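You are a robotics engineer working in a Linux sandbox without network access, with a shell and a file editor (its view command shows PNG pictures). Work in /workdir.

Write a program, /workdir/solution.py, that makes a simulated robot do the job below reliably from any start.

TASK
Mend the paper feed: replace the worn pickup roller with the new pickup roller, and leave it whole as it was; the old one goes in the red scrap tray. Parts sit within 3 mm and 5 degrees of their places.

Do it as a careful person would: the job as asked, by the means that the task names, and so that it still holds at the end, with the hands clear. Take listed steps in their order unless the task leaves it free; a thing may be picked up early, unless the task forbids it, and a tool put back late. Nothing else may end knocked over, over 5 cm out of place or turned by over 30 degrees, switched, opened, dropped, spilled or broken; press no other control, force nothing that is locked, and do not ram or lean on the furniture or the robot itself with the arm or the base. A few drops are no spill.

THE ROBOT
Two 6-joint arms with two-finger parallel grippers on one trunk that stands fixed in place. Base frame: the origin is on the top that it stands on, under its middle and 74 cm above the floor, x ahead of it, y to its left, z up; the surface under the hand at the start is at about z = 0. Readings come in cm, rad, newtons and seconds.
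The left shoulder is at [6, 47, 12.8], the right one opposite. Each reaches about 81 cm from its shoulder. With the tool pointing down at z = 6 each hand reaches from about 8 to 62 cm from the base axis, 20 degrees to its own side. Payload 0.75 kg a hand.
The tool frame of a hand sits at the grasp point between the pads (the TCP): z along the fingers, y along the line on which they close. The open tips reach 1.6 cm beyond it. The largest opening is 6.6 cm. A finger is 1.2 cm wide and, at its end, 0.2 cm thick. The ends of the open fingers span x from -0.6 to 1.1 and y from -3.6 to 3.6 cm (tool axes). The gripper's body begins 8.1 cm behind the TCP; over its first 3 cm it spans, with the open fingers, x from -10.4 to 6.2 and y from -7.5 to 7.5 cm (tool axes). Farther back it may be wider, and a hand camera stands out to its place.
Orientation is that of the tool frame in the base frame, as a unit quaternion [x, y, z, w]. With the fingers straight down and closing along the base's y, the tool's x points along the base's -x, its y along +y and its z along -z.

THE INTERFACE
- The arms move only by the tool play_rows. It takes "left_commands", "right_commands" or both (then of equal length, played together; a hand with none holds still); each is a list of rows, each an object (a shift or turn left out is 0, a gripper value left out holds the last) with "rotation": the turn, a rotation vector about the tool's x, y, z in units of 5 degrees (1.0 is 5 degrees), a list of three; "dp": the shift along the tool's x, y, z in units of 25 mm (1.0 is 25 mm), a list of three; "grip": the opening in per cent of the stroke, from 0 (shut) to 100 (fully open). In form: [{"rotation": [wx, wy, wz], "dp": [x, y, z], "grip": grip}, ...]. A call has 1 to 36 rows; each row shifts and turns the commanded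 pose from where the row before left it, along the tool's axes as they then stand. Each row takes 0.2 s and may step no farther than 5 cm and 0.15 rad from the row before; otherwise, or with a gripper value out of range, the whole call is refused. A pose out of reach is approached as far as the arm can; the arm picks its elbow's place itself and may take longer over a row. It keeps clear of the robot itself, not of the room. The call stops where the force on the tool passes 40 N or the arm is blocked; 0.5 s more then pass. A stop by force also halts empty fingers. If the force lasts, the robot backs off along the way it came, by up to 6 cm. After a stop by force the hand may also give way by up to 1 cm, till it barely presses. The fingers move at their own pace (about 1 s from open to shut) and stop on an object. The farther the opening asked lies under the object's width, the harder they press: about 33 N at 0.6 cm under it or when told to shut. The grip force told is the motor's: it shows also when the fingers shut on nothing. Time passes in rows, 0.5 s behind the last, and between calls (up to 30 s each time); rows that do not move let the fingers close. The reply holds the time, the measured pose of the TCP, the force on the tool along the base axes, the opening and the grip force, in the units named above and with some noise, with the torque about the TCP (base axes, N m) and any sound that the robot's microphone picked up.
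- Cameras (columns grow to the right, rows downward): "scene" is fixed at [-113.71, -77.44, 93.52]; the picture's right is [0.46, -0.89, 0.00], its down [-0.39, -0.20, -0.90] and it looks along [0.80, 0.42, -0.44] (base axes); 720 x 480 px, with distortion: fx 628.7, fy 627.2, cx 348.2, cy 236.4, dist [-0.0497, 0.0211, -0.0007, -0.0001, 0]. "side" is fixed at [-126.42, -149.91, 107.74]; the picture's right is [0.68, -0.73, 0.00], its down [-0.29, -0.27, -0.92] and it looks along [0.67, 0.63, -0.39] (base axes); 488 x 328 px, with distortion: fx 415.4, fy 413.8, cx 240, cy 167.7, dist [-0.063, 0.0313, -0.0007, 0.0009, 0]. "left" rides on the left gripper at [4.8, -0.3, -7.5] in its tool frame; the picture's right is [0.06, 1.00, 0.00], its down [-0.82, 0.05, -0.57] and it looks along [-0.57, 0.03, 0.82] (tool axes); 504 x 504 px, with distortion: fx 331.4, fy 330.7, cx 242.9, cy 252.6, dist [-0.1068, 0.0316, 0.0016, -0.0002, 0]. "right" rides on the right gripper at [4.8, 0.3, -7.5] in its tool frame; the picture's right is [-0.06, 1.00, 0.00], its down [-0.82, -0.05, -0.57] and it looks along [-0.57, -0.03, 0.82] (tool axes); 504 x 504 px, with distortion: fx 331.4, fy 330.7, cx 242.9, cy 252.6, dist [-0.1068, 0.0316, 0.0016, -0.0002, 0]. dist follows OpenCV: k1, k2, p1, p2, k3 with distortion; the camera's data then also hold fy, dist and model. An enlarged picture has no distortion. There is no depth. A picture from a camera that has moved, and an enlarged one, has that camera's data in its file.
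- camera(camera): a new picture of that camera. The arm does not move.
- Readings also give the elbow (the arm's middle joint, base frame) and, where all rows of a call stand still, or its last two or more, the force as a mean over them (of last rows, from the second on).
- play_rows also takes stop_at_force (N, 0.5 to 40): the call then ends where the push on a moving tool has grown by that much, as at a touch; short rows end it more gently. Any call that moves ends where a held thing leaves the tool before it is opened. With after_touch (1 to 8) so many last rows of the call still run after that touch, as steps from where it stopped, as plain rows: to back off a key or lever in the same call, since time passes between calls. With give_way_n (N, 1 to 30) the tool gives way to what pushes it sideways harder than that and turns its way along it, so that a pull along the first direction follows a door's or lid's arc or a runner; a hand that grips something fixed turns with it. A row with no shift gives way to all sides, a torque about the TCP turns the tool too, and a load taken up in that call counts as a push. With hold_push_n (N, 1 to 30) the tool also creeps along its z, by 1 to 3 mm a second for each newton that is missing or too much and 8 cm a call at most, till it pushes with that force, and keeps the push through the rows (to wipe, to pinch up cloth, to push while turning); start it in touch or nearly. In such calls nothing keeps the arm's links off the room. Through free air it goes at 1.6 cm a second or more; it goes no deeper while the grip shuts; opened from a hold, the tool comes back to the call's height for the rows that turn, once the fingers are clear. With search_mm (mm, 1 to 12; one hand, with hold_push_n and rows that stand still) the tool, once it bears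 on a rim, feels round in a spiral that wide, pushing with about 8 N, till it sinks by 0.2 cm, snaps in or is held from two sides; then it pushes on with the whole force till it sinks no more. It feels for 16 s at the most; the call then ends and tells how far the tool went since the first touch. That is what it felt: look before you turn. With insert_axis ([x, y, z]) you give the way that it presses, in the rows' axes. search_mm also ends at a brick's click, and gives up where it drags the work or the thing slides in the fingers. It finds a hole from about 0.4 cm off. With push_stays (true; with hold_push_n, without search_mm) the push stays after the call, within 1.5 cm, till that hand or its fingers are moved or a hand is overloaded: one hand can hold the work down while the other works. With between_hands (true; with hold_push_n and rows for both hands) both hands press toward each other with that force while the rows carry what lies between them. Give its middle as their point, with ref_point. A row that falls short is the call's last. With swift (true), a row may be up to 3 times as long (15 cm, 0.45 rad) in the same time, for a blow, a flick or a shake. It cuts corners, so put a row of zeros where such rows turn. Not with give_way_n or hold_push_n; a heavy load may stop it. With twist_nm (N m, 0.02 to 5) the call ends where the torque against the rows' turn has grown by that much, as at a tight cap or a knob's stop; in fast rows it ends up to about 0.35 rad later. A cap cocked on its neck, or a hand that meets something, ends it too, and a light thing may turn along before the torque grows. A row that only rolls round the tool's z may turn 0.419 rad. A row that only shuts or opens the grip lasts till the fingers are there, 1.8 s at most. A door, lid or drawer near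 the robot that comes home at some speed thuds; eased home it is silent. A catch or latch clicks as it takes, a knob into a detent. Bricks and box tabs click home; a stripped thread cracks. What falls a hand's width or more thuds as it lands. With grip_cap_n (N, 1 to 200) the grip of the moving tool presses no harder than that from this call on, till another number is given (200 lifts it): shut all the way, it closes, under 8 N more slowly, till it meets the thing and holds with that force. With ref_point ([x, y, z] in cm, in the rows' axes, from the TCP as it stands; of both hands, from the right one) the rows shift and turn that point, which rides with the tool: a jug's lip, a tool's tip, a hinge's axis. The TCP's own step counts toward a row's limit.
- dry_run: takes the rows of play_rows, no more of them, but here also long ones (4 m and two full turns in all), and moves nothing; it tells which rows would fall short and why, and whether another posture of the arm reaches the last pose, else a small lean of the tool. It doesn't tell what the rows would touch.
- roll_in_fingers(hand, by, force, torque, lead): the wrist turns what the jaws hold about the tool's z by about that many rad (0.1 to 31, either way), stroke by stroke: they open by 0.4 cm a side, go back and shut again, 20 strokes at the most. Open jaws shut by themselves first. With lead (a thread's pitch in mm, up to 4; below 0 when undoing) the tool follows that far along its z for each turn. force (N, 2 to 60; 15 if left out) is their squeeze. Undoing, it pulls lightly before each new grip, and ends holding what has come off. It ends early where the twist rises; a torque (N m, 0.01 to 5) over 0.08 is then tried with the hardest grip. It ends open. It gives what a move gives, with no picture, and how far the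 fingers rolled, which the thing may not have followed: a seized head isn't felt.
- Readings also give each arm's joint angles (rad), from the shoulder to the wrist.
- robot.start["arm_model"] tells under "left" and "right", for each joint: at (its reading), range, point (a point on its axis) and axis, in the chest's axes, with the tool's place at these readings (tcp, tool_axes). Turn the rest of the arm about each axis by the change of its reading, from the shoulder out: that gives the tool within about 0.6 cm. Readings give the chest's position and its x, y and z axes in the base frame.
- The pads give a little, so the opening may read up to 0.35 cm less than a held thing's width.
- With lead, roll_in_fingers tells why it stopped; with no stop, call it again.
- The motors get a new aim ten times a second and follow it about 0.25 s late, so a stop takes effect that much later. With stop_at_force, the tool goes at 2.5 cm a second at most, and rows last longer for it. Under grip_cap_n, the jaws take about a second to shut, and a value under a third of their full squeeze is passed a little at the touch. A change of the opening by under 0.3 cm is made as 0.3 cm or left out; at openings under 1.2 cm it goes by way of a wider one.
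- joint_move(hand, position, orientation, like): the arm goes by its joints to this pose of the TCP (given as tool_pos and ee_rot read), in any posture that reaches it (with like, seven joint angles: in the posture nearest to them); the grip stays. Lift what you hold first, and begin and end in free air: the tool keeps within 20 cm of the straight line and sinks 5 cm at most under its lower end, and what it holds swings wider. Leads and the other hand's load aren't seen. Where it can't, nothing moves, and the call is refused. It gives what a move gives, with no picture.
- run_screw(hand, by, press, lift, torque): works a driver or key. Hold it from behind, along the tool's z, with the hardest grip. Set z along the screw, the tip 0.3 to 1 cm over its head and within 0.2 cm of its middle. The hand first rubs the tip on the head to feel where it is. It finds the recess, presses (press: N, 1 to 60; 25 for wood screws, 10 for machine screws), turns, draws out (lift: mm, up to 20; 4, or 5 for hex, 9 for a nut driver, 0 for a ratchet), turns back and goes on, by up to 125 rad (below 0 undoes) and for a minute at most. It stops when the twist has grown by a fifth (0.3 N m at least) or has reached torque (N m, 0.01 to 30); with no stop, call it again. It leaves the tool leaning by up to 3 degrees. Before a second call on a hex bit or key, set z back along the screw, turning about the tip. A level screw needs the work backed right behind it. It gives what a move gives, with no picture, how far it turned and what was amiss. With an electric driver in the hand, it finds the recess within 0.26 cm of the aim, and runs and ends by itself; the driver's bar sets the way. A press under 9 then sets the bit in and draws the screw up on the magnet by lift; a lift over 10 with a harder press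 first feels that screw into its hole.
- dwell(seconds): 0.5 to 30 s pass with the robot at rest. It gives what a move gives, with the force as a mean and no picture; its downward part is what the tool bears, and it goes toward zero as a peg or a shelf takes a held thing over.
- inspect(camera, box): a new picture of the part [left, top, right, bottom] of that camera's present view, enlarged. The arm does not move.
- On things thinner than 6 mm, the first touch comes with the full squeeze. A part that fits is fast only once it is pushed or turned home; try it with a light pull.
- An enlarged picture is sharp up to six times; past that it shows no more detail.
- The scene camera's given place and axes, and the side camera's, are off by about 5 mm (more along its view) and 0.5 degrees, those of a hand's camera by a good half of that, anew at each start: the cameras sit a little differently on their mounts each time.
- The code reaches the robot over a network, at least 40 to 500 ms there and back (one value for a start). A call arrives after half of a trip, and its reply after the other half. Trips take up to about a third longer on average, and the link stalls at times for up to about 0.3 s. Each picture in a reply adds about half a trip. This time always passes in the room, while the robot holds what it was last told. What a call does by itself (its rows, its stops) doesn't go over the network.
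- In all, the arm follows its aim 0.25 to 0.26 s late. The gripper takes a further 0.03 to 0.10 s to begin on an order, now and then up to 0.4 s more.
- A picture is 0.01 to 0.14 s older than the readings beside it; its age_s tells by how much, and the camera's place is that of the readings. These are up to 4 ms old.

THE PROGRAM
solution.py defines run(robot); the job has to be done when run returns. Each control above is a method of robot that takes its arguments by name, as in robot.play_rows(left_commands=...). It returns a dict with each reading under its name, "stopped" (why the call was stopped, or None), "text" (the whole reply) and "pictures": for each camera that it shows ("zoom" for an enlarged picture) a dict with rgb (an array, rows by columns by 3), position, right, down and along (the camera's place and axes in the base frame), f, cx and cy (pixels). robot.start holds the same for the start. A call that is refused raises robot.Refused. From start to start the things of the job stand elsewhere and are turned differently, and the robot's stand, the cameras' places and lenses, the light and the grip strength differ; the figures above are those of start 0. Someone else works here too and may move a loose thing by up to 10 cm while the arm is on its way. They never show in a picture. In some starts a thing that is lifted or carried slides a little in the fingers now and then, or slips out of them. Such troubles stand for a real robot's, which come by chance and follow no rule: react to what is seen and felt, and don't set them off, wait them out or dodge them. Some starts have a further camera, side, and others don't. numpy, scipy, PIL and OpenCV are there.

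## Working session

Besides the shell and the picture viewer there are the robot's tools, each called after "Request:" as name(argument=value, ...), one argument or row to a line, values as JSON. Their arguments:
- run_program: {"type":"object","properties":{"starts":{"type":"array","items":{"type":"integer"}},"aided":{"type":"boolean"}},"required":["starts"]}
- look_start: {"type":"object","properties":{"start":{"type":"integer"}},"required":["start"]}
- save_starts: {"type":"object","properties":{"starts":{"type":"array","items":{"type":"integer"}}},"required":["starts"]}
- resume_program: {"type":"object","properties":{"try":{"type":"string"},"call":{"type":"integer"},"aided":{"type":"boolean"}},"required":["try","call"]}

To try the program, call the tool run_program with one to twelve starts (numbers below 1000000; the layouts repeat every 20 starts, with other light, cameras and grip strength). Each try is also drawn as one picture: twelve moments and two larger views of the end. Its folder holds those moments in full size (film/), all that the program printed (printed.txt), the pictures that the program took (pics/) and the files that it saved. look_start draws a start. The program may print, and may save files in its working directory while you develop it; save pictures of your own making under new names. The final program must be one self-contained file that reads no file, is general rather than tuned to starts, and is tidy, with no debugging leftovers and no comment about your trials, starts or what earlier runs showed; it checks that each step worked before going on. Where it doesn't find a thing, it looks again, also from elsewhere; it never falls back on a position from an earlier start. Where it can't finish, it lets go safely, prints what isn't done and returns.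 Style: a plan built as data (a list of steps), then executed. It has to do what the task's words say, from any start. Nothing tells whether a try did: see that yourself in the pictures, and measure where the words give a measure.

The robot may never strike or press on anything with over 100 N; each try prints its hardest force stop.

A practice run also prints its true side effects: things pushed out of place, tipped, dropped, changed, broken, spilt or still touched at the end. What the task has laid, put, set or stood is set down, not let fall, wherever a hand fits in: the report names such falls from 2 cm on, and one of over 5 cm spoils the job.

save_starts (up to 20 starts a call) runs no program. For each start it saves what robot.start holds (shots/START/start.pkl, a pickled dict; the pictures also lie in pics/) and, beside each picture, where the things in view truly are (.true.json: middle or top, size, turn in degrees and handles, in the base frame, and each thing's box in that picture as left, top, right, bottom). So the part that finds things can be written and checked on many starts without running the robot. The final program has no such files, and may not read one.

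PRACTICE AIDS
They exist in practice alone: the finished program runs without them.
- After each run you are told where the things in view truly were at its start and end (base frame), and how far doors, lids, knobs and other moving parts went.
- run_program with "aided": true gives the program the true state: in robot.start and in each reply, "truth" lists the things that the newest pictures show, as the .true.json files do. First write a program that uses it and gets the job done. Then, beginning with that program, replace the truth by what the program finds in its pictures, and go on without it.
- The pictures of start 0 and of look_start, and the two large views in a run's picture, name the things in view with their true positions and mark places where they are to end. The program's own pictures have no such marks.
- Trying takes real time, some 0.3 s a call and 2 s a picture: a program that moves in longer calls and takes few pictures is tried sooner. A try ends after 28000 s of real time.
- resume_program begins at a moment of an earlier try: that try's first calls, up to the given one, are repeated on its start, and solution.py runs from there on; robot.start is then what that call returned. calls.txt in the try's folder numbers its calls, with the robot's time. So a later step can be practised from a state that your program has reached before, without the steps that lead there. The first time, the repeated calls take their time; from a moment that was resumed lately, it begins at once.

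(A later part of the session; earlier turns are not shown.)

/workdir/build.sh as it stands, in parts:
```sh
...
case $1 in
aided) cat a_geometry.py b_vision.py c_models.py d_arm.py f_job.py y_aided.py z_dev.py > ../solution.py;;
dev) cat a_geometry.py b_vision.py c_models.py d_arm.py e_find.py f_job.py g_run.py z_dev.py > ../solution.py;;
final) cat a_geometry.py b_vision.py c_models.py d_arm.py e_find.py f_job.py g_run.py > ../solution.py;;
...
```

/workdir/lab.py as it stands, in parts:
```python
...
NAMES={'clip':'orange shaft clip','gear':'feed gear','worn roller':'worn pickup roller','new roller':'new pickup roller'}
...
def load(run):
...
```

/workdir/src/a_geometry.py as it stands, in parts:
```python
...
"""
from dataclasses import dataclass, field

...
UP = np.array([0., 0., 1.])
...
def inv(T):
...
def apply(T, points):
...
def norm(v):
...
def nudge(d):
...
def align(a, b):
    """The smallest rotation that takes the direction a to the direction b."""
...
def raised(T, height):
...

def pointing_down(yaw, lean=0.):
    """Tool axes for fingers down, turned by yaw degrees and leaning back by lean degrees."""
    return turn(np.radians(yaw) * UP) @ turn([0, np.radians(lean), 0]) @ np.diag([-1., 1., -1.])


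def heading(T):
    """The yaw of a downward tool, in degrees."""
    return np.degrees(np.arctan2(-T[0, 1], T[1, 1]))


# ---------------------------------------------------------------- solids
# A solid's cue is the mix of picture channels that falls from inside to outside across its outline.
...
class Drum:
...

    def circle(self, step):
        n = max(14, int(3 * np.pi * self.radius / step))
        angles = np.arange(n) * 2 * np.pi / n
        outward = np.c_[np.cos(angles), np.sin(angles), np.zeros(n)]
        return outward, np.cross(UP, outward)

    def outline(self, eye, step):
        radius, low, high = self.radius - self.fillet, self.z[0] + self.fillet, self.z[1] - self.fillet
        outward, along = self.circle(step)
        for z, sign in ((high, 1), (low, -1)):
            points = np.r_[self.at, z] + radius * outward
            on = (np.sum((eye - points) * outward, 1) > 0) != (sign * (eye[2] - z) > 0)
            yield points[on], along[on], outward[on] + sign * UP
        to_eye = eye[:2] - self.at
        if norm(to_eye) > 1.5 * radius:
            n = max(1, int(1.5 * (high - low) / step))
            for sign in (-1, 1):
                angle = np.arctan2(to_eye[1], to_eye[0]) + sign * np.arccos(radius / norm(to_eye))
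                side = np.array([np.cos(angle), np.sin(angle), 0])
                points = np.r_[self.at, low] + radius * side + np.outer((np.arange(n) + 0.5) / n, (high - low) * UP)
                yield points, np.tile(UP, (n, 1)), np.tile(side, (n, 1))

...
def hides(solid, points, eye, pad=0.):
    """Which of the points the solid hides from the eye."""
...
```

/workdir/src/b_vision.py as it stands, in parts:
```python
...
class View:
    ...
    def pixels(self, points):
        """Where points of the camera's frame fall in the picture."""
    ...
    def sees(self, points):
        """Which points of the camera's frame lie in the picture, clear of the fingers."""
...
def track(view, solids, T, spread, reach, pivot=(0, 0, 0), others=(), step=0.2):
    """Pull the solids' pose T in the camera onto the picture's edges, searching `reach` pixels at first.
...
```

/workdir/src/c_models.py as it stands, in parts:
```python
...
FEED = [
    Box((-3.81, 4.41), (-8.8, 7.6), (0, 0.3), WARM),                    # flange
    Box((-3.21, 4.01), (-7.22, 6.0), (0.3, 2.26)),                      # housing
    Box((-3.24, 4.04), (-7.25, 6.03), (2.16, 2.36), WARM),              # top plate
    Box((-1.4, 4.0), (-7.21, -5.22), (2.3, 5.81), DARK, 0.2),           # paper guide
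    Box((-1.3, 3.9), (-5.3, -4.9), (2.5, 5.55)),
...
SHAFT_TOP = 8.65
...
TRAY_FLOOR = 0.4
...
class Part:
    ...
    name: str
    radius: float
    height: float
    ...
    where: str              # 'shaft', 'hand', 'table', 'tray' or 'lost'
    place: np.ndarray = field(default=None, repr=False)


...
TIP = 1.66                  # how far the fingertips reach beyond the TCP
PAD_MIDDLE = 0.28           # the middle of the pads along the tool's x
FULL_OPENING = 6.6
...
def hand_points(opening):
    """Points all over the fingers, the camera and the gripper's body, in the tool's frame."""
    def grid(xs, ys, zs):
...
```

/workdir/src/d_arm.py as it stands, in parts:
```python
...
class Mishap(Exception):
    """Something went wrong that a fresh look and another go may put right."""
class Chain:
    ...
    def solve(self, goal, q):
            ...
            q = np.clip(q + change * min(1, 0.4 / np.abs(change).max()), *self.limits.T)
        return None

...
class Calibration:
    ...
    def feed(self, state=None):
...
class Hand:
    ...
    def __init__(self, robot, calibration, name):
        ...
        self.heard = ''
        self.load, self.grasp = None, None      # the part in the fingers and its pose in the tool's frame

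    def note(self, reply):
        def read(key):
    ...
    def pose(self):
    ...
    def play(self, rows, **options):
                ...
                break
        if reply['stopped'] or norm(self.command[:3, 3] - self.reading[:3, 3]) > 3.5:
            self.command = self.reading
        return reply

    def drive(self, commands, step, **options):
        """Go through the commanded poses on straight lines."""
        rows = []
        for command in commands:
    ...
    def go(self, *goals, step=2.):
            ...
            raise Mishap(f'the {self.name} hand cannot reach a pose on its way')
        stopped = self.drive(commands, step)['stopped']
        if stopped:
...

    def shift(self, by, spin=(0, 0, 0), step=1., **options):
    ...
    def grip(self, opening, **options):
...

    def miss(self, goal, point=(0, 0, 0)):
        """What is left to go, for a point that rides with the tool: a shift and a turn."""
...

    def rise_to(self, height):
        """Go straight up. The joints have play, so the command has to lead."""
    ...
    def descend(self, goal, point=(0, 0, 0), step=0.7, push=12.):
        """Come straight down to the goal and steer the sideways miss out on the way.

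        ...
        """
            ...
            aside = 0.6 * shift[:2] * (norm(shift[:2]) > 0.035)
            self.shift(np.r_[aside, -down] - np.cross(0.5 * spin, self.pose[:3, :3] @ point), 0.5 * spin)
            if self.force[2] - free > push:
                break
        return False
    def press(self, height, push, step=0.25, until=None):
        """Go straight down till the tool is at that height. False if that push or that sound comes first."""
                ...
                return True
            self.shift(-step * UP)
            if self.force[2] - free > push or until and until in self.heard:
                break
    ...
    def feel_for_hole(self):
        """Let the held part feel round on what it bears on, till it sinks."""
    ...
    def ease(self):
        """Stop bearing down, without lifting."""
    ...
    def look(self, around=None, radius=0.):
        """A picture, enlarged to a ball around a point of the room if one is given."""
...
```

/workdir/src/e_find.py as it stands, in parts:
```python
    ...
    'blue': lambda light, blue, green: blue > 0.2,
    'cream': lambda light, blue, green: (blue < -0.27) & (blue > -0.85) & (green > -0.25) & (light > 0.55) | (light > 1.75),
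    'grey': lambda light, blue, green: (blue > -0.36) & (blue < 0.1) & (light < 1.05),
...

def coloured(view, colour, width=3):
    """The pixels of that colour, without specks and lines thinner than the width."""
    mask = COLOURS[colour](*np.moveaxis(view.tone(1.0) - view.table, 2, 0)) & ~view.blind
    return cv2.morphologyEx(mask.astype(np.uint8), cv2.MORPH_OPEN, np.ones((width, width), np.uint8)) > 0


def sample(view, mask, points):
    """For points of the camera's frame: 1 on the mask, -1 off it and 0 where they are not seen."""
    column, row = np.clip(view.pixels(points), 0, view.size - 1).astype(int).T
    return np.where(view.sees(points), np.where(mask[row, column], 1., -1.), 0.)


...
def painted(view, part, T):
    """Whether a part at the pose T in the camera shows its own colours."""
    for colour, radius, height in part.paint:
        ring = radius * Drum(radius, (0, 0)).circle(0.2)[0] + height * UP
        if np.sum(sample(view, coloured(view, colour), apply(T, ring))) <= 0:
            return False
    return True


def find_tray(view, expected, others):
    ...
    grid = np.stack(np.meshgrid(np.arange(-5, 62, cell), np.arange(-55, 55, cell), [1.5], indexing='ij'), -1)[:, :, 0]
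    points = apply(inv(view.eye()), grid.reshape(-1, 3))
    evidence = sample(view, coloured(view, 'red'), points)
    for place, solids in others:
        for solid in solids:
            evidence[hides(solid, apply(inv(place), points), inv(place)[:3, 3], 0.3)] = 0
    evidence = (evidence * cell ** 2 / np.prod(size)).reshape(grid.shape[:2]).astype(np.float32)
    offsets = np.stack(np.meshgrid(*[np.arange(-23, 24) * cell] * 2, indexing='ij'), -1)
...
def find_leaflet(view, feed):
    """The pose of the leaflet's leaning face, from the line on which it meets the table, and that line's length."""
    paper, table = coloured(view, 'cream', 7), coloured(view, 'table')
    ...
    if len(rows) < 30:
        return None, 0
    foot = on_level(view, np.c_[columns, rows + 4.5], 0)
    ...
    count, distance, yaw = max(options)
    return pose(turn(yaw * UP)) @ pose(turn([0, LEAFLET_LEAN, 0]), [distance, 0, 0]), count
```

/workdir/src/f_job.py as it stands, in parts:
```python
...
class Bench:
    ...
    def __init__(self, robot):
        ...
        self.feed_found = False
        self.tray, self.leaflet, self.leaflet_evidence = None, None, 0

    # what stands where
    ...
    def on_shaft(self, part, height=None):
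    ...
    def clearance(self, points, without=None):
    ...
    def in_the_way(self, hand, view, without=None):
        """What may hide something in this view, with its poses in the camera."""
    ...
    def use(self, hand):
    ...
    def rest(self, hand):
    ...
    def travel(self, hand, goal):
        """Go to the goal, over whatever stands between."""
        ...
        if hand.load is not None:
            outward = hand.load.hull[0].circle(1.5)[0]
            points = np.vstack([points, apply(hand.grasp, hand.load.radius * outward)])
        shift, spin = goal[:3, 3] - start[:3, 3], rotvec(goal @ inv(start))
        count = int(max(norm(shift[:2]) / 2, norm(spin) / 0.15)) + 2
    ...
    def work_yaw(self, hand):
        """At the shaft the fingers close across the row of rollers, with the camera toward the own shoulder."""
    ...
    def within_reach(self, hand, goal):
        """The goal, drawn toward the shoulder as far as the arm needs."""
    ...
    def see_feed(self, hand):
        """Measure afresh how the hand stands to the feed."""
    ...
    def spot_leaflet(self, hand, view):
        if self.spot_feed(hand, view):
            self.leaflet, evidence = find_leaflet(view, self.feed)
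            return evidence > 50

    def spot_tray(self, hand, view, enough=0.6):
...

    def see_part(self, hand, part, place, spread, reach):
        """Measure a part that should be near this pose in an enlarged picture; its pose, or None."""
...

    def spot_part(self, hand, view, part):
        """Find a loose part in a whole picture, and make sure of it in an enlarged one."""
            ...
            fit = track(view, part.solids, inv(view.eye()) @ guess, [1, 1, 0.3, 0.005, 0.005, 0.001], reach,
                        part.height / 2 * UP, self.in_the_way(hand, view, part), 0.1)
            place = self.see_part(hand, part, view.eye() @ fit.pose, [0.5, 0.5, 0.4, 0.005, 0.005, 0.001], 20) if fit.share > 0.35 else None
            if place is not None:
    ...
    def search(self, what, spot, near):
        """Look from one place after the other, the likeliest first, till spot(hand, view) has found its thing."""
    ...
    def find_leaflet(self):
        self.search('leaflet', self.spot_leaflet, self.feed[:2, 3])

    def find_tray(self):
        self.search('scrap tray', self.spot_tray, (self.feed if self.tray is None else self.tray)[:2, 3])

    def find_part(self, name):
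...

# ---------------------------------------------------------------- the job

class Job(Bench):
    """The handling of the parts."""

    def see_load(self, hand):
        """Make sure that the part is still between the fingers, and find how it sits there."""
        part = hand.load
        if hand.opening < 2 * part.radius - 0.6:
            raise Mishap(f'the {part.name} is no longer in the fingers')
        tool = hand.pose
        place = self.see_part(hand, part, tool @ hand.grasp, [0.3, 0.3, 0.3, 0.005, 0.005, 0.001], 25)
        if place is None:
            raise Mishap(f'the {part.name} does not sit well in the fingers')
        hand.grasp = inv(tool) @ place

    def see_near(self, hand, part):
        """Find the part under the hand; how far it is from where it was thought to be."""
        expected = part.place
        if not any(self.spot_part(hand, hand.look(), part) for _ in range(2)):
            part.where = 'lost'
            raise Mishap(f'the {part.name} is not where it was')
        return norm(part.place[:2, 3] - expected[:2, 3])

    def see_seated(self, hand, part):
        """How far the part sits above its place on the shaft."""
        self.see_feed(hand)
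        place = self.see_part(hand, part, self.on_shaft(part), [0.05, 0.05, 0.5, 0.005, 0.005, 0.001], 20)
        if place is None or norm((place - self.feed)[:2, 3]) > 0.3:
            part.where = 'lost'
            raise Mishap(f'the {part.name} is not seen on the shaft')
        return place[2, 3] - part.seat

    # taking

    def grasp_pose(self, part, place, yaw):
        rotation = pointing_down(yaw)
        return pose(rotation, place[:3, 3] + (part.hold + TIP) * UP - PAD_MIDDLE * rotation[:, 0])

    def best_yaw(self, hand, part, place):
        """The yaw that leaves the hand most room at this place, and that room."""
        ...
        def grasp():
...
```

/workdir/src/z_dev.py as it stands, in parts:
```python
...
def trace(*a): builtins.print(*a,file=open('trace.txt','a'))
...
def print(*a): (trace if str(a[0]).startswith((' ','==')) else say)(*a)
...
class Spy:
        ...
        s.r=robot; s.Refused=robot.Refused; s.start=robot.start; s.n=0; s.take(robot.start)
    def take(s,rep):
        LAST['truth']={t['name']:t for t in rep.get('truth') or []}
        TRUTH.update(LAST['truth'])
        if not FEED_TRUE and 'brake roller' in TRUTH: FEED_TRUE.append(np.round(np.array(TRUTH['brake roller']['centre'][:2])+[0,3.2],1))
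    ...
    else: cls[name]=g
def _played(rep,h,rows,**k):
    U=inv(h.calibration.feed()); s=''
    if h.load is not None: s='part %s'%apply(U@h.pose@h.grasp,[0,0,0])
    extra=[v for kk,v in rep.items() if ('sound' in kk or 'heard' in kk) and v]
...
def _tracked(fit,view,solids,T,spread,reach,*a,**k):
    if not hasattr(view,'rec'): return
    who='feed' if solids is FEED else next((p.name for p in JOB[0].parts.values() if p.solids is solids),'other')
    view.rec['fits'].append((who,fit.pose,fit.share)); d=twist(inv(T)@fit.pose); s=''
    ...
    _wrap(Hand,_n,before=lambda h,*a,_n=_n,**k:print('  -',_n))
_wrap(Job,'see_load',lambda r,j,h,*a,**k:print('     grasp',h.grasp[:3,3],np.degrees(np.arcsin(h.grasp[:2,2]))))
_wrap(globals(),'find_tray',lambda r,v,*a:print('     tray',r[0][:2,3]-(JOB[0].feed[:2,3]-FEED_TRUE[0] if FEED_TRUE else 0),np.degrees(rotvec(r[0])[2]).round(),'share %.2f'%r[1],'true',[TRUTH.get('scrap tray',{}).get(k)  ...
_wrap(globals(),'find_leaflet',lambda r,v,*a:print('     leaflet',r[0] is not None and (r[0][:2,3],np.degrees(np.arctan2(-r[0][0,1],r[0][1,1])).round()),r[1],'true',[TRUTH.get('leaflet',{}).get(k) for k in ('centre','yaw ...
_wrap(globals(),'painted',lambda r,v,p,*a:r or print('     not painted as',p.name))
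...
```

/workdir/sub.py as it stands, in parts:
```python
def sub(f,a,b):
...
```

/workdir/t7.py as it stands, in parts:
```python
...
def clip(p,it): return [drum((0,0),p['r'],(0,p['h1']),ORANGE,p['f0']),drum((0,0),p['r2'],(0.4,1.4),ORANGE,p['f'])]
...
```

```bash
cd /workdir && cat > moves.py <<'E'
from lab import *
import re
for run in sorted(glob.glob(sys.argv[1])):
    L=load(run); last={}; T={int(m.group(1)):float(m.group(2)) for m in re.finditer(r'#(\d+) time: (\S+)',open(run+'/texts.txt').read())}
    for l in L:
        t=max([v for k,v in T.items() if k<=l['n']] or [0])
        for n,o in l['truth'].items():
            if 'centre' not in o: continue
            k={b:a for a,b in NAMES.items()}.get(n); w=l['where'].get(k,'table')
            if n in last and w!='hand' and last[n][2]!='hand' and norm(np.subtract(o['centre'],last[n][0]))>0.5 and 'ream' not in n:
                print(run[5:],n,'#%d t%.1f'%(last[n][1],last[n][3]),last[n][0],'-> #%d t%.1f'%(l['n'],t),o['centre'],'tilt',o['tilt'],'tcp',(l['eye']@inv(l['mount']))[:3,3].round(1))
            last[n]=(o['centre'],l['n'],w,t)
E
python3 moves.py 'runs/01[0-5]_*'; grep -B12 -A12 'has been moved' runs/015_start606/trace.txt | cut -c1-170
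```

```text
  #159 fit worn roller share 0.96 moved [ 0.01 -0.    0.02] [ 0.   -0.09  0.  ] world [26.73 20.96  2.13] tilt 0.2 true [26.8, 20.9, 2.1] tilt 0 yaw 90.0
======= fit the new roller
 -- travel left
  - rise_to
  #160 218.2 l n3 [-2.52 25.3   8.74]  lag [-0.13  0.08 -0.6 ] F [ 0.  -0.3 -3.9] w 4.28   
  #161 223.7 l n23 [-4.31 39.22 26.04]  lag [ 0.07 -0.05  0.05] F [ 3.5 -1.9  1.3] w 4.28   
 -- take_up right
  #162 224.9 r n1 [ -4.43 -30.4   26.02]  lag [-0.3   0.07  0.01] F [ 0.4  0.6 -0.2] w 4.78   
 -- travel right
  #163 228.8 r n15 [-11.05  -4.56   8.83]  lag [0.19 0.17 0.38] F [-0.2 -2.7  1.4] w 4.78   
  #164 fit new roller share 1.00 moved [-0.18  0.07 -0.01] [ 0.03  0.07 -0.  ] world [14.71 -3.7   1.69] tilt 0.1 true [14.7, -3.8, 1.7] tilt 0 yaw 33.0
  #165 fit new roller share 0.75 moved [-0.01 -0.06  0.12] [-0.12 -0.1  -0.  ] world [14.7  -3.76  1.82] tilt 0.1 true [14.7, -3.8, 1.7] tilt 0 yaw 33.0
SAY the new roller has been moved; following it
 -- travel right
  #166 232.5 r n9 [-13.96   0.84   8.39]  lag [0.2  0.02 0.21] F [-2.  -7.   0.5] w 4.78   
  #167 fit new roller share 1.00 moved [0.04 0.05 0.06] [ 0.26 -0.16  0.  ] world [14.68 -3.8   1.76] tilt 0.3 true [14.7, -3.8, 1.7] tilt 0 yaw 33.0
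  #168 fit new roller share 0.78 moved [-0.01  0.    0.07] [ 0.11 -0.03 -0.  ] world [14.67 -3.8   1.83] tilt 0.4 true [14.7, -3.8, 1.7] tilt 0 yaw 33.0
  - descend
  #169 234.6 r n1 [-14.03   1.08   8.13]  lag [0.26 0.29 0.65] F [0.7 0.3 3.5] w 4.78   
  #170 235.6 r n1 [-14.08   0.98   7.46]  lag [0.31 0.36 0.68] F [0.2 1.7 2.5] w 4.78   
  #171 236.6 r n1 [-14.18   0.75   6.76]  lag [0.28 0.24 0.69] F [0.  0.6 1.7] w 4.78   
  #172 237.7 r n1 [-14.2    0.77   5.93]  lag [0.27 0.23 0.56] F [-0.3  0.   2.7] w 4.78   
  #173 fit new roller share 1.00 moved [0.06 0.07 0.  ] [ 0.2  -0.14 -0.  ] world [14.68 -3.8   1.7 ] tilt 0.2 true [14.7, -3.8, 1.7] tilt 0 yaw 33.0
  #174 fit new roller share 0.74 moved [-0.01  0.01  0.08] [ 0.04  0.04 -0.  ] world [14.67 -3.79  1.78] tilt 0.3 true [14.7, -3.8, 1.7] tilt 0 yaw 33.0
  - descendTraceback (most recent call last):
  File "/workdir/moves.py", line 4, in <module>
    L=load(run); last={}; T={int(m.group(1)):float(m.group(2)) for m in re.finditer(r'#(\d+) time: (\S+)',open(run+'/texts.txt').read())}
                                                                                                          ~~~~^^^^^^^^^^^^^^^^^^
FileNotFoundError: [Errno 2] No such file or directory: 'runs/010_start0/texts.txt'
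```

```bash
cd /workdir && python3 moves.py 'runs/01[2-5]_*'; grep -n 'again\|found new\|found gear\|guess' runs/013_start12/trace.txt | head
```

```text
013_start11 orange shaft clip #193 t248.2 [19.2, -28.5, 0.7] -> #196 t253.5 [11.5, -24.8, 0.7] tilt 0 tcp [ 19.4 -27.6   5.9]
015_start1213 worn pickup roller #106 t174.5 [25.2, -35.0, 24.8] -> #110 t184.3 [25.1, -71.5, 1.7] tilt 0 tcp [ 13.9 -24.3  30.8]
015_start606 new pickup roller #159 t215.7 [17.7, -9.2, 1.7] -> #164 t228.8 [14.7, -3.8, 1.7] tilt 0 tcp [18.2 -8.8  8.8]
60:   found clip [ 11.15 -28.12   0.09] guess [ 10.95 -28.07   0.  ]
105:   found gear [ 19.   -30.26  -0.06] guess [ 18.65 -30.28   0.  ]
153:   found worn roller [17.56  3.37  0.57] guess [18.14  3.33  0.4 ]
161:   found new roller [25.71 -7.81  0.03] guess [25.94 -7.87  0.  ]
166:   found new roller [25.65 -7.69  0.03] guess [25.94 -7.87  0.  ]
235:   found gear [ 18.97 -30.28  -0.07] guess [ 18.64 -30.28   0.  ]
296:   found clip [ 11.13 -28.19   0.1 ] guess [ 10.93 -28.08   0.  ]
```

```bash
cd /workdir && grep -h -o 'right_grip_force: [0-9.]*\|left_grip_force: [0-9.]*' -r runs/015_*/texts.txt -c >/dev/null; for r in runs/015_*; do echo -n "$(grep -o '_grip_force: [0-9.]*' $r/texts.txt | cut -d' ' -f2 | sort -n | tail -1) "; done; echo; python3 - <<'E'
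import glob,re,numpy as np
R={}
for r in sorted(glob.glob('runs/01[345]_*')):
    L=open(r+'/trace.txt').read().split('\n')
    for i,l in enumerate(L):
        m=re.search(r'fit (\w+).*share (\S+) moved \[(.*?)\]',l)
        if m and 'chi' in L[i-1] and 'fit feed' in L[i-2] and 'grasp' not in L[i+1] and m.group(1)!='feed': R.setdefault(m.group(1),[]).append([float(m.group(2))]+m.group(3).split())
for k,v in R.items(): print(k,len(v),np.percentile(np.array(v,float),[0,50,100],axis=0).T.round(2).tolist())
E
```

```text
33.9 33.7 34.0 23.4 33.6 33.6 33.8 23.8 33.7 33.7 29.8 33.8 
new 23 [[0.73, 0.8, 0.84], [-0.04, -0.01, 0.03], [-0.06, -0.01, 0.03], [0.1, 0.14, 0.18]]
gear 23 [[0.72, 0.76, 0.8], [-0.04, 0.0, 0.03], [-0.03, 0.01, 0.04], [-0.03, 0.0, 0.04]]
clip 46 [[0.94, 1.0, 1.0], [-0.04, -0.01, 0.02], [-0.03, 0.0, 0.04], [-0.05, 0.04, 0.13]]
```

```bash
cd /workdir && python3 - <<'E'
from sub import sub
s=open('src/e_find.py').read()
a=s.index("    'cream':"); b=s.index("}\n\n\ndef coloured")
s=s[:a]+"""    'cream': lambda light, blue, green: (blue < -0.35) & (blue > -0.85) & (green > -0.25) & (light > 0.3) | (light > 1.75),
    'grey': lambda light, blue, green: (blue > -0.37) & (blue < 0) & (light < 1.6),
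    'table': lambda light, blue, green: (np.abs(blue) < 0.18) & (np.abs(green) < 0.15) & (light < 1.75),
"""+s[b:]
s=s.replace('''def sample(view, mask, points):
    """For points of the camera's frame: 1 on the mask, -1 off it and 0 where they are not seen."""
    column, row = np.clip(view.pixels(points), 0, view.size - 1).astype(int).T
    return np.where(view.sees(points), np.where(mask[row, column], 1., -1.), 0.)
''','''def sample(view, colour, points, others=()):
    """For points of the camera's frame: 1 where they show that colour, -1 where not and 0 where they are not seen."""
    seen = view.sees(points)
    for place, solids in others:
        for solid in solids:
            seen &= ~hides(solid, apply(inv(place), points), inv(place)[:3, 3], 0.3)
    column, row = np.clip(view.pixels(points), 0, view.size - 1).astype(int).T
    return seen * np.where(coloured(view, colour)[row, column], 1., -1.)
''')
s=s.replace('''    for colour, radius, height in part.paint:
        ring = radius * Drum(radius, (0, 0)).circle(0.2)[0] + height * UP
        if np.sum(sample(view, coloured(view, colour), apply(T, ring))) <= 0:
            return False
    return True
''','''    return all(sample(view, colour, apply(T, circle(radius, height))).sum() > 0 for colour, radius, height in part.paint)
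''')
s=s.replace('''    points = apply(inv(view.eye()), grid.reshape(-1, 3))
    evidence = sample(view, coloured(view, 'red'), points)
    for place, solids in others:
        for solid in solids:
            evidence[hides(solid, apply(inv(place), points), inv(place)[:3, 3], 0.3)] = 0
''','''    evidence = sample(view, 'red', apply(inv(view.eye()), grid.reshape(-1, 3)), others)
''')
open('src/e_find.py','w').write(s)
sub('a_geometry.py','''def pointing_down(''','''def circle(radius, height=0., count=24):
    angles = np.arange(count) * 2 * np.pi / count
    return np.c_[radius * np.cos(angles), radius * np.sin(angles), np.full(count, height)]


def tilt(T):
    """The angle between a pose's z and the z of the frame that it is given in, in degrees."""
    return np.degrees(np.arccos(np.clip(T[2, 2], -1, 1)))


def pointing_down(''')
sub('a_geometry.py','''def heading(T):
    """The yaw of a downward tool, in degrees."""
    return np.degrees(np.arctan2(-T[0, 1], T[1, 1]))


''','')
sub('a_geometry.py','''    def circle(self, step):
        n = max(14, int(3 * np.pi * self.radius / step))
        angles = np.arange(n) * 2 * np.pi / n
        outward = np.c_[np.cos(angles), np.sin(angles), np.zeros(n)]
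''','''    def rim(self, step):
        outward = circle(1, count=max(14, int(3 * np.pi * self.radius / step)))
''')
s=open('src/a_geometry.py').read().replace('self.circle(step)','self.rim(step)'); open('src/a_geometry.py','w').write(s)

sub('d_arm.py','''        if reply['stopped'] or norm(self.command[:3, 3] - self.reading[:3, 3]) > 3.5:
            self.command = self.reading
        return reply
''','''        if reply['stopped'] or norm(self.command[:3, 3] - self.reading[:3, 3]) > 3.5:
            self.command = self.reading
        if self.load is not None and self.opening < self.width - 0.5:
            part = self.release('lost')
            raise Mishap(f'the {part.name} has slipped out of the fingers')
        return reply['stopped']
''')
sub('d_arm.py',"stopped = self.drive(commands, step)['stopped']","stopped = self.drive(commands, step)")
sub('d_arm.py','''        self.load, self.grasp = None, None      # the part in the fingers and its pose in the tool's frame
''','''        self.load, self.grasp = None, None      # the part in the fingers and its pose in the tool's frame
        self.width, self.secure = 0., False     # the opening at which it was taken; whether it is known to sit well
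''')
sub('d_arm.py','''    def miss(self, goal''','''    def take(self, part, place):
        """Shut the fingers on a part that stands at this pose."""
        self.grip(0)
        if abs(self.opening - (2 * part.radius - 0.1)) > 0.3:
            raise Mishap(f'the fingers missed the {part.name}')
        self.load, self.grasp, self.width, part.where = part, inv(self.pose) @ place, self.opening, 'hand'
        self.grasp[1, 3] = 0

    def release(self, where):
        """Note that the load is no longer held."""
        part, self.load = self.load, None
        part.place, part.where = pose(position=(self.pose @ self.grasp)[:3, 3]), where
        return part

    def miss(self, goal''')
sub('d_arm.py','''            self.shift(np.r_[aside, -down] - np.cross(0.5 * spin, self.pose[:3, :3] @ point), 0.5 * spin)
            if self.force[2] - free > push:
''','''            stopped = self.shift(np.r_[aside, -down] - np.cross(0.5 * spin, self.pose[:3, :3] @ point), 0.5 * spin)
            if stopped or self.force[2] - free > push:
''')
sub('d_arm.py','''            self.shift(-step * UP)
            if self.force[2] - free > push or until and until in self.heard:''','''            if self.shift(-step * UP) or self.force[2] - free > push or until and until in self.heard:''')

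s=open('src/f_job.py').read()
a=s.index('# ---------------------------------------------------------------- the job')
s=s[:a]
s=s.replace('''            outward = hand.load.hull[0].circle(1.5)[0]
            points = np.vstack([points, apply(hand.grasp, hand.load.radius * outward)])
''','''            points = np.vstack([points, apply(hand.grasp, circle(hand.load.radius))])
''')
s=s.replace('''        self.tray, self.leaflet, self.leaflet_evidence = None, None, 0
''','''        self.tray = self.leaflet = None
''')
s=s.replace('''            self.leaflet, evidence = find_leaflet(view, self.feed)
            return evidence > 50
''','''            self.leaflet = find_leaflet(view, self.feed)
        return self.leaflet is not None
''')
a=s.index('    def see_part('); b=s.index('    def spot_part(')
s=s[:a]+'''    def see_part(self, hand, part, place, spread):
        """Measure a part that should be near this pose in an enlarged picture; its pose, or None."""
        view = hand.look(apply(place, part.middle), part.span + 0.9)
        fit = track(view, part.solids, inv(view.eye()) @ place, [*spread, 0.005, 0.005, 0.001], 20, part.middle,
                    self.in_the_way(hand, view, part), 0.1)
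        return view.eye() @ fit.pose if fit.share > 0.5 and painted(view, part, fit.pose) else None

'''+s[b:]
s=s.replace("part.height / 2 * UP, self.in_the_way","part.middle, self.in_the_way").replace("[0.5, 0.5, 0.4, 0.005, 0.005, 0.001], 20) if","[0.5, 0.5, 0.4]) if")
s=s.replace('''        self.search('leaflet', self.spot_leaflet, self.feed[:2, 3])
''','''        try:
            self.search('leaflet', self.spot_leaflet, self.feed[:2, 3])
        except Mishap as mishap:
            print(f'{mishap}; going on without it')
''')
s+='''# ---------------------------------------------------------------- the job

HOVER = 4.2     # how high above the table a carried part stays, so that it clears the others


class Job(Bench):
    """The handling of the parts."""

    def see_load(self, hand):
        """Find how the part sits between the fingers, also if it has slid or swung there."""
        part, tool = hand.load, hand.pose
        view = hand.look(apply(tool @ hand.grasp, part.middle), part.span + 1.1)
        seen, others = inv(view.eye()) @ tool, self.in_the_way(hand, view, part)

        def fit_from(grasp, freedom):
            return track(view, part.solids, seen @ grasp, [0.3, 0.3, 0.3, freedom, freedom, 0.001], 22, part.middle, others, 0.1)

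        pads = pose(position=[PAD_MIDDLE, 0, 1.1])
        slides = [pads @ nudge([0, 0, down, 0, swing, 0]) @ inv(pads) for down in (0, 0.5, 1) for swing in (0, -0.3, 0.3)]
        kept = fit_from(hand.grasp, 0.005)
        free = max((fit_from(slide @ hand.grasp, 0.1) for slide in slides), key=lambda fit: fit.share)
        change = inv(kept.pose) @ free.pose
        fit = free if free.share > kept.share + 0.03 and (tilt(change) > 2.5 or norm(change[:3, 3]) > 0.3) else kept
        if fit.share > 0.5:
            hand.grasp = inv(seen) @ fit.pose
        depth = TIP - apply(hand.grasp, part.hull[0].z[1] * UP)[2]
        hand.secure = fit.share > 0.5 and tilt(hand.grasp) > 168 and depth > 0.25

    def see_near(self, hand, part):
        """Find the part under the hand; how far it is from where it was thought to be."""
        expected = part.place
        if not any(self.spot_part(hand, hand.look(), part) for _ in range(2)):
            part.where = 'lost'
            raise Mishap(f'the {part.name} is not where it was')
        return norm(part.place[:2, 3] - expected[:2, 3])

    def see_on_shaft(self, hand, part):
        """How far the part sits above its seat, or None if it is not on the shaft."""
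        self.see_feed(hand)
        place = self.see_part(hand, part, self.on_shaft(part), [0.05, 0.05, 0.5])
        return None if place is None or norm((place - self.feed)[:2, 3]) > 0.3 else place[2, 3] - part.seat

    # taking

    def grasp_pose(self, part, place, yaw):
        rotation = pointing_down(yaw)
        return pose(rotation, place[:3, 3] + (part.hold + TIP) * UP - PAD_MIDDLE * rotation[:, 0])

    def best_yaw(self, hand, part, place):
        """The yaw that leaves the hand most room at this place, and that room."""
        points, options = hand_points(2 * part.radius + 1.4), []
        for change in range(0, 181, 15):
            yaw = self.work_yaw(hand) + change * hand.side
            room = self.clearance(apply(self.grasp_pose(part, place, yaw), points), part)
            options.append((min(room, 1.5) - change / 400, yaw, room))
        return max(options)[1:]

    def over_shaft(self, hand):
        rotation = pointing_down(self.work_yaw(hand))
        return pose(rotation, apply(self.feed, 13 * UP) - PAD_MIDDLE * rotation[:, 0])

    def take_off_shaft(self, hand, part):
        hand.grip(2 * part.radius + 1.4)
        self.travel(hand, self.over_shaft(hand))
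        self.see_feed(hand)
        if not hand.descend(self.grasp_pose(part, self.on_shaft(part), self.work_yaw(hand))):
            raise Mishap(f'something is in the way of the {part.name}')
        hand.take(part, self.on_shaft(part))
        hand.rise_to(hand.height + SHAFT_TOP + 1.3 - part.seat)
        self.see_load(hand)
        hand.rise_to(hand.height + SHAFT_TOP + 1 - (hand.pose @ hand.grasp)[2, 3])

    def take_up(self, hand, part):
        hand.grip(2 * part.radius + 1.8)
        over = part.height - part.hold
        for _ in range(5):
            yaw, _ = self.best_yaw(hand, part, part.place)
            self.travel(hand, raised(self.grasp_pose(part, part.place, yaw), over + 3))
            if self.see_near(hand, part) < 1.2:
                hand.descend(raised(self.grasp_pose(part, part.place, yaw), over + 0.8))
                if self.see_near(hand, part) < 0.5:
                    break
                hand.rise_to(hand.height + 2)
            print(f'the {part.name} has been moved; following it')
        else:
            raise Mishap(f'the {part.name} does not stay in one place')
        if not hand.descend(self.grasp_pose(part, part.place, yaw)):
            raise Mishap(f'something is in the way of the {part.name}')
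        hand.take(part, part.place)
        hand.rise_to(hand.height + 2)
        self.see_load(hand)

    # setting down

    def carrying(self, hand, place, yaw):
        """The tool's pose that stands the held part upright at this place."""
        rotation = pointing_down(yaw)
        rotation = align(rotation @ hand.grasp[:3, 2], UP) @ rotation
        return pose(rotation, place[:3, 3] - rotation @ hand.grasp[:3, 3])

    def let_go(self, hand, where):
        hand.ease()
        part = hand.release(where)
        hand.grip(2 * part.radius + 1.3)
        top = SHAFT_TOP if where == 'shaft' else 0
        hand.rise_to(max(top, part.place[2, 3] + part.height) + TIP + 2)

    def set_down(self, hand, place, yaw, where):
        part = hand.load
        self.see_load(hand)
        goal = self.carrying(hand, place, yaw)
        if not hand.descend(raised(goal, 1), hand.grasp[:3, 3], push=8) and hand.height > goal[2, 3] + 1.6:
            raise Mishap(f'something is in the way under the {part.name}')
        if hand.press(goal[2, 3] - 1.5, push=6, step=0.2):
            raise Mishap(f'the {part.name} meets nothing to stand on')
        self.let_go(hand, where)
        self.see_near(hand, part)

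    def put_on_table(self, hand, takers=()):
        part, taken = hand.load, []
        for _ in range(4):
            place = self.free_spot(part, [hand, *takers], taken)
            yaw, _ = self.best_yaw(hand, part, place)
            self.travel(hand, raised(self.carrying(hand, place, yaw), HOVER))
            view = hand.look()
            patch = np.vstack([circle(radius) for radius in np.arange(0.5, part.radius + 1.6, 0.5)])
            if np.mean(sample(view, 'table', apply(inv(view.eye()) @ place, patch), self.in_the_way(hand, view)) < 0) < 0.1:
                break
            taken.append(place)
        self.set_down(hand, place, yaw, 'table')

    def put_in_tray(self, hand):
        yaw = self.work_yaw(hand)
        for height in (11, 5, 5, 5, 5):
            expected = self.tray
            self.travel(hand, self.within_reach(hand, raised(self.carrying(hand, expected, yaw), height)))
            if not self.spot_tray(hand, hand.look(), 0.15):
                self.tray = None
                raise Mishap('the scrap tray is not where it was')
            if height < 6 and norm((self.tray - expected)[:2, 3]) < 1.3:
                return self.set_down(hand, raised(self.tray, TRAY_FLOOR), yaw, 'tray')
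        raise Mishap('the scrap tray does not stay in one place')

    def put_on_shaft(self, hand):
        part = hand.load

        def at(height):
            return self.carrying(hand, self.on_shaft(part, height), self.work_yaw(hand))

        def press_to(height, push, step):
            return hand.press(at(height)[2, 3], push, step)

        def entered():
            return (hand.pose @ hand.grasp)[2, 3] < SHAFT_TOP - 0.45

        self.travel(hand, at(SHAFT_TOP + 3))
        for _ in range(5):
            self.see_feed(hand)
            self.see_load(hand)
            if not hand.secure:
                raise Mishap(f'the {part.name} does not sit well in the fingers')
            hand.descend(at(SHAFT_TOP - 0.1), hand.grasp[:3, 3], step=0.3, push=6)
            if not press_to(SHAFT_TOP - 0.5, 6, 0.2):
                hand.feel_for_hole()
            if entered():
                if not press_to(part.seat + 0.8, 8, 0.5):
                    hand.feel_for_hole()
                    press_to(part.seat + 0.8, 8, 0.5)
                press_to(part.seat - 0.4, 6, 0.25)
                self.see_load(hand)
            if entered():
                return self.let_go(hand, 'shaft')
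            hand.rise_to(at(SHAFT_TOP + 2.5)[2, 3])
        hand.secure = False
        raise Mishap(f'the {part.name} does not go onto the shaft')

    def press_home(self, hand, part):
        """Check that the part is down on its seat, and press it there with the fingertips where it is not."""
        snaps = part.name == 'clip'
        for presses, push in enumerate((22, 30, None) if snaps else (8, 14, None)):
            proud = self.see_on_shaft(hand, part)
            if proud is None:
                part.where = 'lost'
                raise Mishap(f'the {part.name} is not seen on the shaft')
            if proud < 0.3 and (not snaps or 'snap' in hand.heard or presses == 2 and proud < 0.04):
                return
            if push is None:
                raise Mishap(f'the {part.name} does not go home')
            hand.grip(0 if snaps else 1.2)
            top = raised(self.over_shaft(hand), part.seat + part.height + TIP - 13)
            hand.rise_to(self.over_shaft(hand)[2, 3] + 0.8)
            hand.descend(raised(top, 0.4), step=0.4, push=8)
            hand.press(top[2, 3] - 0.6, push, 0.15, until='snap' if snaps else None)
            hand.ease()
            hand.rise_to(self.over_shaft(hand)[2, 3])
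            hand.grip(2 * part.radius + 1.3)

    # whole moves

    def reach(self, hand, part, place):
        """How much reach the hand has to spare for handling the part at this place."""
        return hand.spare(raised(self.grasp_pose(part, place, self.work_yaw(hand)), 3))

    def able_hands(self, part, where):
        """The hands that can handle the part there, the one with the most reach to spare first."""
        place = {'shaft': self.on_shaft(part, SHAFT_TOP - 1.5), 'tray': self.tray, 'table': part.place}[where]
        spare = {hand: self.reach(hand, part, place) for hand in self.hands}
        hands = sorted(self.hands, key=spare.get, reverse=True)
        return [hand for hand in hands if hand is hands[0] or spare[hand] > 2.5]

    def free_spot(self, part, hands, taken):
        """A place on the table near the feed that these hands reach, clear of everything else."""
        spots = [pose(position=[x, y, 0]) for x in np.arange(11, 42, 2.) for y in np.arange(-34, 35, 2.)]
        spots.sort(key=lambda spot: norm(spot[:3, 3] - apply(self.feed, [-6, 0, 0])))
        for room in (4.5, 3, 1.5):
            for spot in spots:
                if (all(norm((spot - other)[:2, 3]) > room + 4 for other in taken)
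                        and self.clearance(apply(spot, circle(part.radius, 1)), part) > room
                        and all(self.reach(hand, part, spot) > 3.5 and self.best_yaw(hand, part, spot)[1] > 1.2 for hand in hands)):
                    return spot
        raise Mishap(f'there is no room to set the {part.name} down')

    def move(self, part, where):
        """Bring the part one leg nearer to its destination; where no hand reaches both ends, by way of the table."""
        givers = self.able_hands(part, 'shaft' if where == 'table' else where)
        if part.where != 'hand':
            takers = self.able_hands(part, 'shaft' if part.where == 'shaft' else 'table')
            hand = next((hand for hand in givers if hand in takers), takers[0])
            self.use(hand)
            (self.take_off_shaft if part.where == 'shaft' else self.take_up)(hand, part)
        hand = next(hand for hand in self.hands if hand.load is part)
        self.use(hand)
        if where == 'table' or hand not in givers or where == 'shaft' and not hand.secure:
            self.put_on_table(hand, givers[:1])
        elif where == 'tray':
            self.put_in_tray(hand)
        else:
            self.put_on_shaft(hand)

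    def bring(self, name, where):
        part = self.parts[name]
        for _ in range(5):
            if part.where != where:
                self.move(part, where)
        if part.where != where:
            raise Mishap(f'the {name} did not get to the {where}')
        if where == 'shaft':
            self.press_home(self.busy, part)

    def lift_clear(self, hand):
        if hand.height < 13:
            if hand.load is None and hand.opening < FULL_OPENING - 1:
                hand.grip(hand.opening + 1)
            hand.rise_to(14)

    def recover(self):
        """Lift the hands clear and find afresh whatever has got lost."""
        for hand in self.hands:
            self.lift_clear(hand)
        for part in self.parts.values():
            if part.where == 'lost' and part.place is not None:
                self.find_again(self.busy, part)
        if self.tray is None and self.parts['worn roller'].where != 'shaft':
            self.find_tray()

    def find_again(self, hand, part):
        hand.grip(FULL_OPENING)
        if norm((part.place - self.feed)[:2, 3]) < 2.5:
            self.travel(hand, self.over_shaft(hand))
            if self.see_on_shaft(hand, part) is not None:
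                part.where = 'shaft'
                return
        if not self.spot_part(hand, hand.look(), part):
            self.find_part(part.name)

    def withdraw(self):
        """Put down whatever is still held, and take the hands away."""
        for hand in self.hands:
            if hand.load is not None:
                self.lift_clear(hand)
                self.put_on_table(hand)
        for hand in self.hands:
            self.lift_clear(hand)
            self.rest(hand)


'''
open('src/f_job.py','w').write(s)
sub('c_models.py','''    place: np.ndarray = field(default=None, repr=False)
''','''    place: np.ndarray = None

    @property
    def middle(self):
        return self.height / 2 * UP

    @property
    def span(self):
        return np.hypot(self.radius, self.height / 2)
''')
sub('a_geometry.py','import dataclass, field','import dataclass')
sub('e_find.py',''', from the line on which it meets the table, and that line's length."""''',''', from the line on which it meets the table, or None."""''')
sub('e_find.py','''        return None, 0''','''        return None''')
sub('e_find.py','''[distance, 0, 0]), count''','''[distance, 0, 0]) if count > 50 else None''')
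open('src/g_run.py','w').write('''# ---------------------------------------------------------------- the plan

PLAN = [
    ('find the paper feed', Job.find_feed),
    ('find the leaflet, to keep clear of it', Job.find_leaflet),
    ('find the new roller', Job.find_part, 'new roller'),
    ('find the scrap tray', Job.find_tray),
    ('take the clip off', Job.bring, 'clip', 'table'),
    ('take the gear off', Job.bring, 'gear', 'table'),
    ('put the worn roller in the scrap tray', Job.bring, 'worn roller', 'tray'),
    ('fit the new roller', Job.bring, 'new roller', 'shaft'),
    ('put the gear back', Job.bring, 'gear', 'shaft'),
    ('put the clip back and press it home', Job.bring, 'clip', 'shaft'),
    ('take the hands away', Job.withdraw),
]
ATTEMPTS = 5


def carry_out(job, title, action, *arguments):
    """Do one step, with a fresh look after each mishap. True if it is done."""
    print('=======', title)
    for attempt in range(ATTEMPTS):
        try:
            if attempt:
                job.recover()
            action(job, *arguments)
            return True
        except (Mishap, job.robot.Refused) as trouble:
            print(f'{title}: {trouble}')
    return False


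def run(robot):
    job = Job(robot)
    for number, step in enumerate(PLAN):
        if not carry_out(job, *step):
            carry_out(job, 'let go safely', Job.withdraw)
            print('Not done: ' + '; '.join(title for title, *_ in PLAN[number:]) + '.')
            return
    print('The paper feed is mended.')
''')
s=open('src/z_dev.py').read()
s=s.replace("r[0] is not None and (r[0][:2,3],np.degrees(np.arctan2(-r[0][0,1],r[0][1,1])).round()),r[1],","r is not None and (r[:2,3],np.degrees(np.arctan2(-r[0,1],r[1,1])).round()),")
s=s.replace("def _played(rep,h,rows,**k):\n","def _played(rep,h,rows,**k):\n    rep=LAST['rep']\n").replace("    def take(s,rep):\n","    def take(s,rep):\n        LAST['rep']=rep\n")
s=s.replace("    if not hasattr(view,'rec'): return\n","    if not hasattr(view,'rec') or spread[3]==0.1 and solids is not FEED: return\n")
s=s.replace("np.degrees(np.arcsin(h.grasp[:2,2]))))","np.degrees(np.arcsin(h.grasp[:2,2])),h.secure,'tilt %.1f'%tilt(h.pose@h.grasp)))")
open('src/z_dev.py','w').write(s)
E
./build.sh dev
```

```text
(no output)
```

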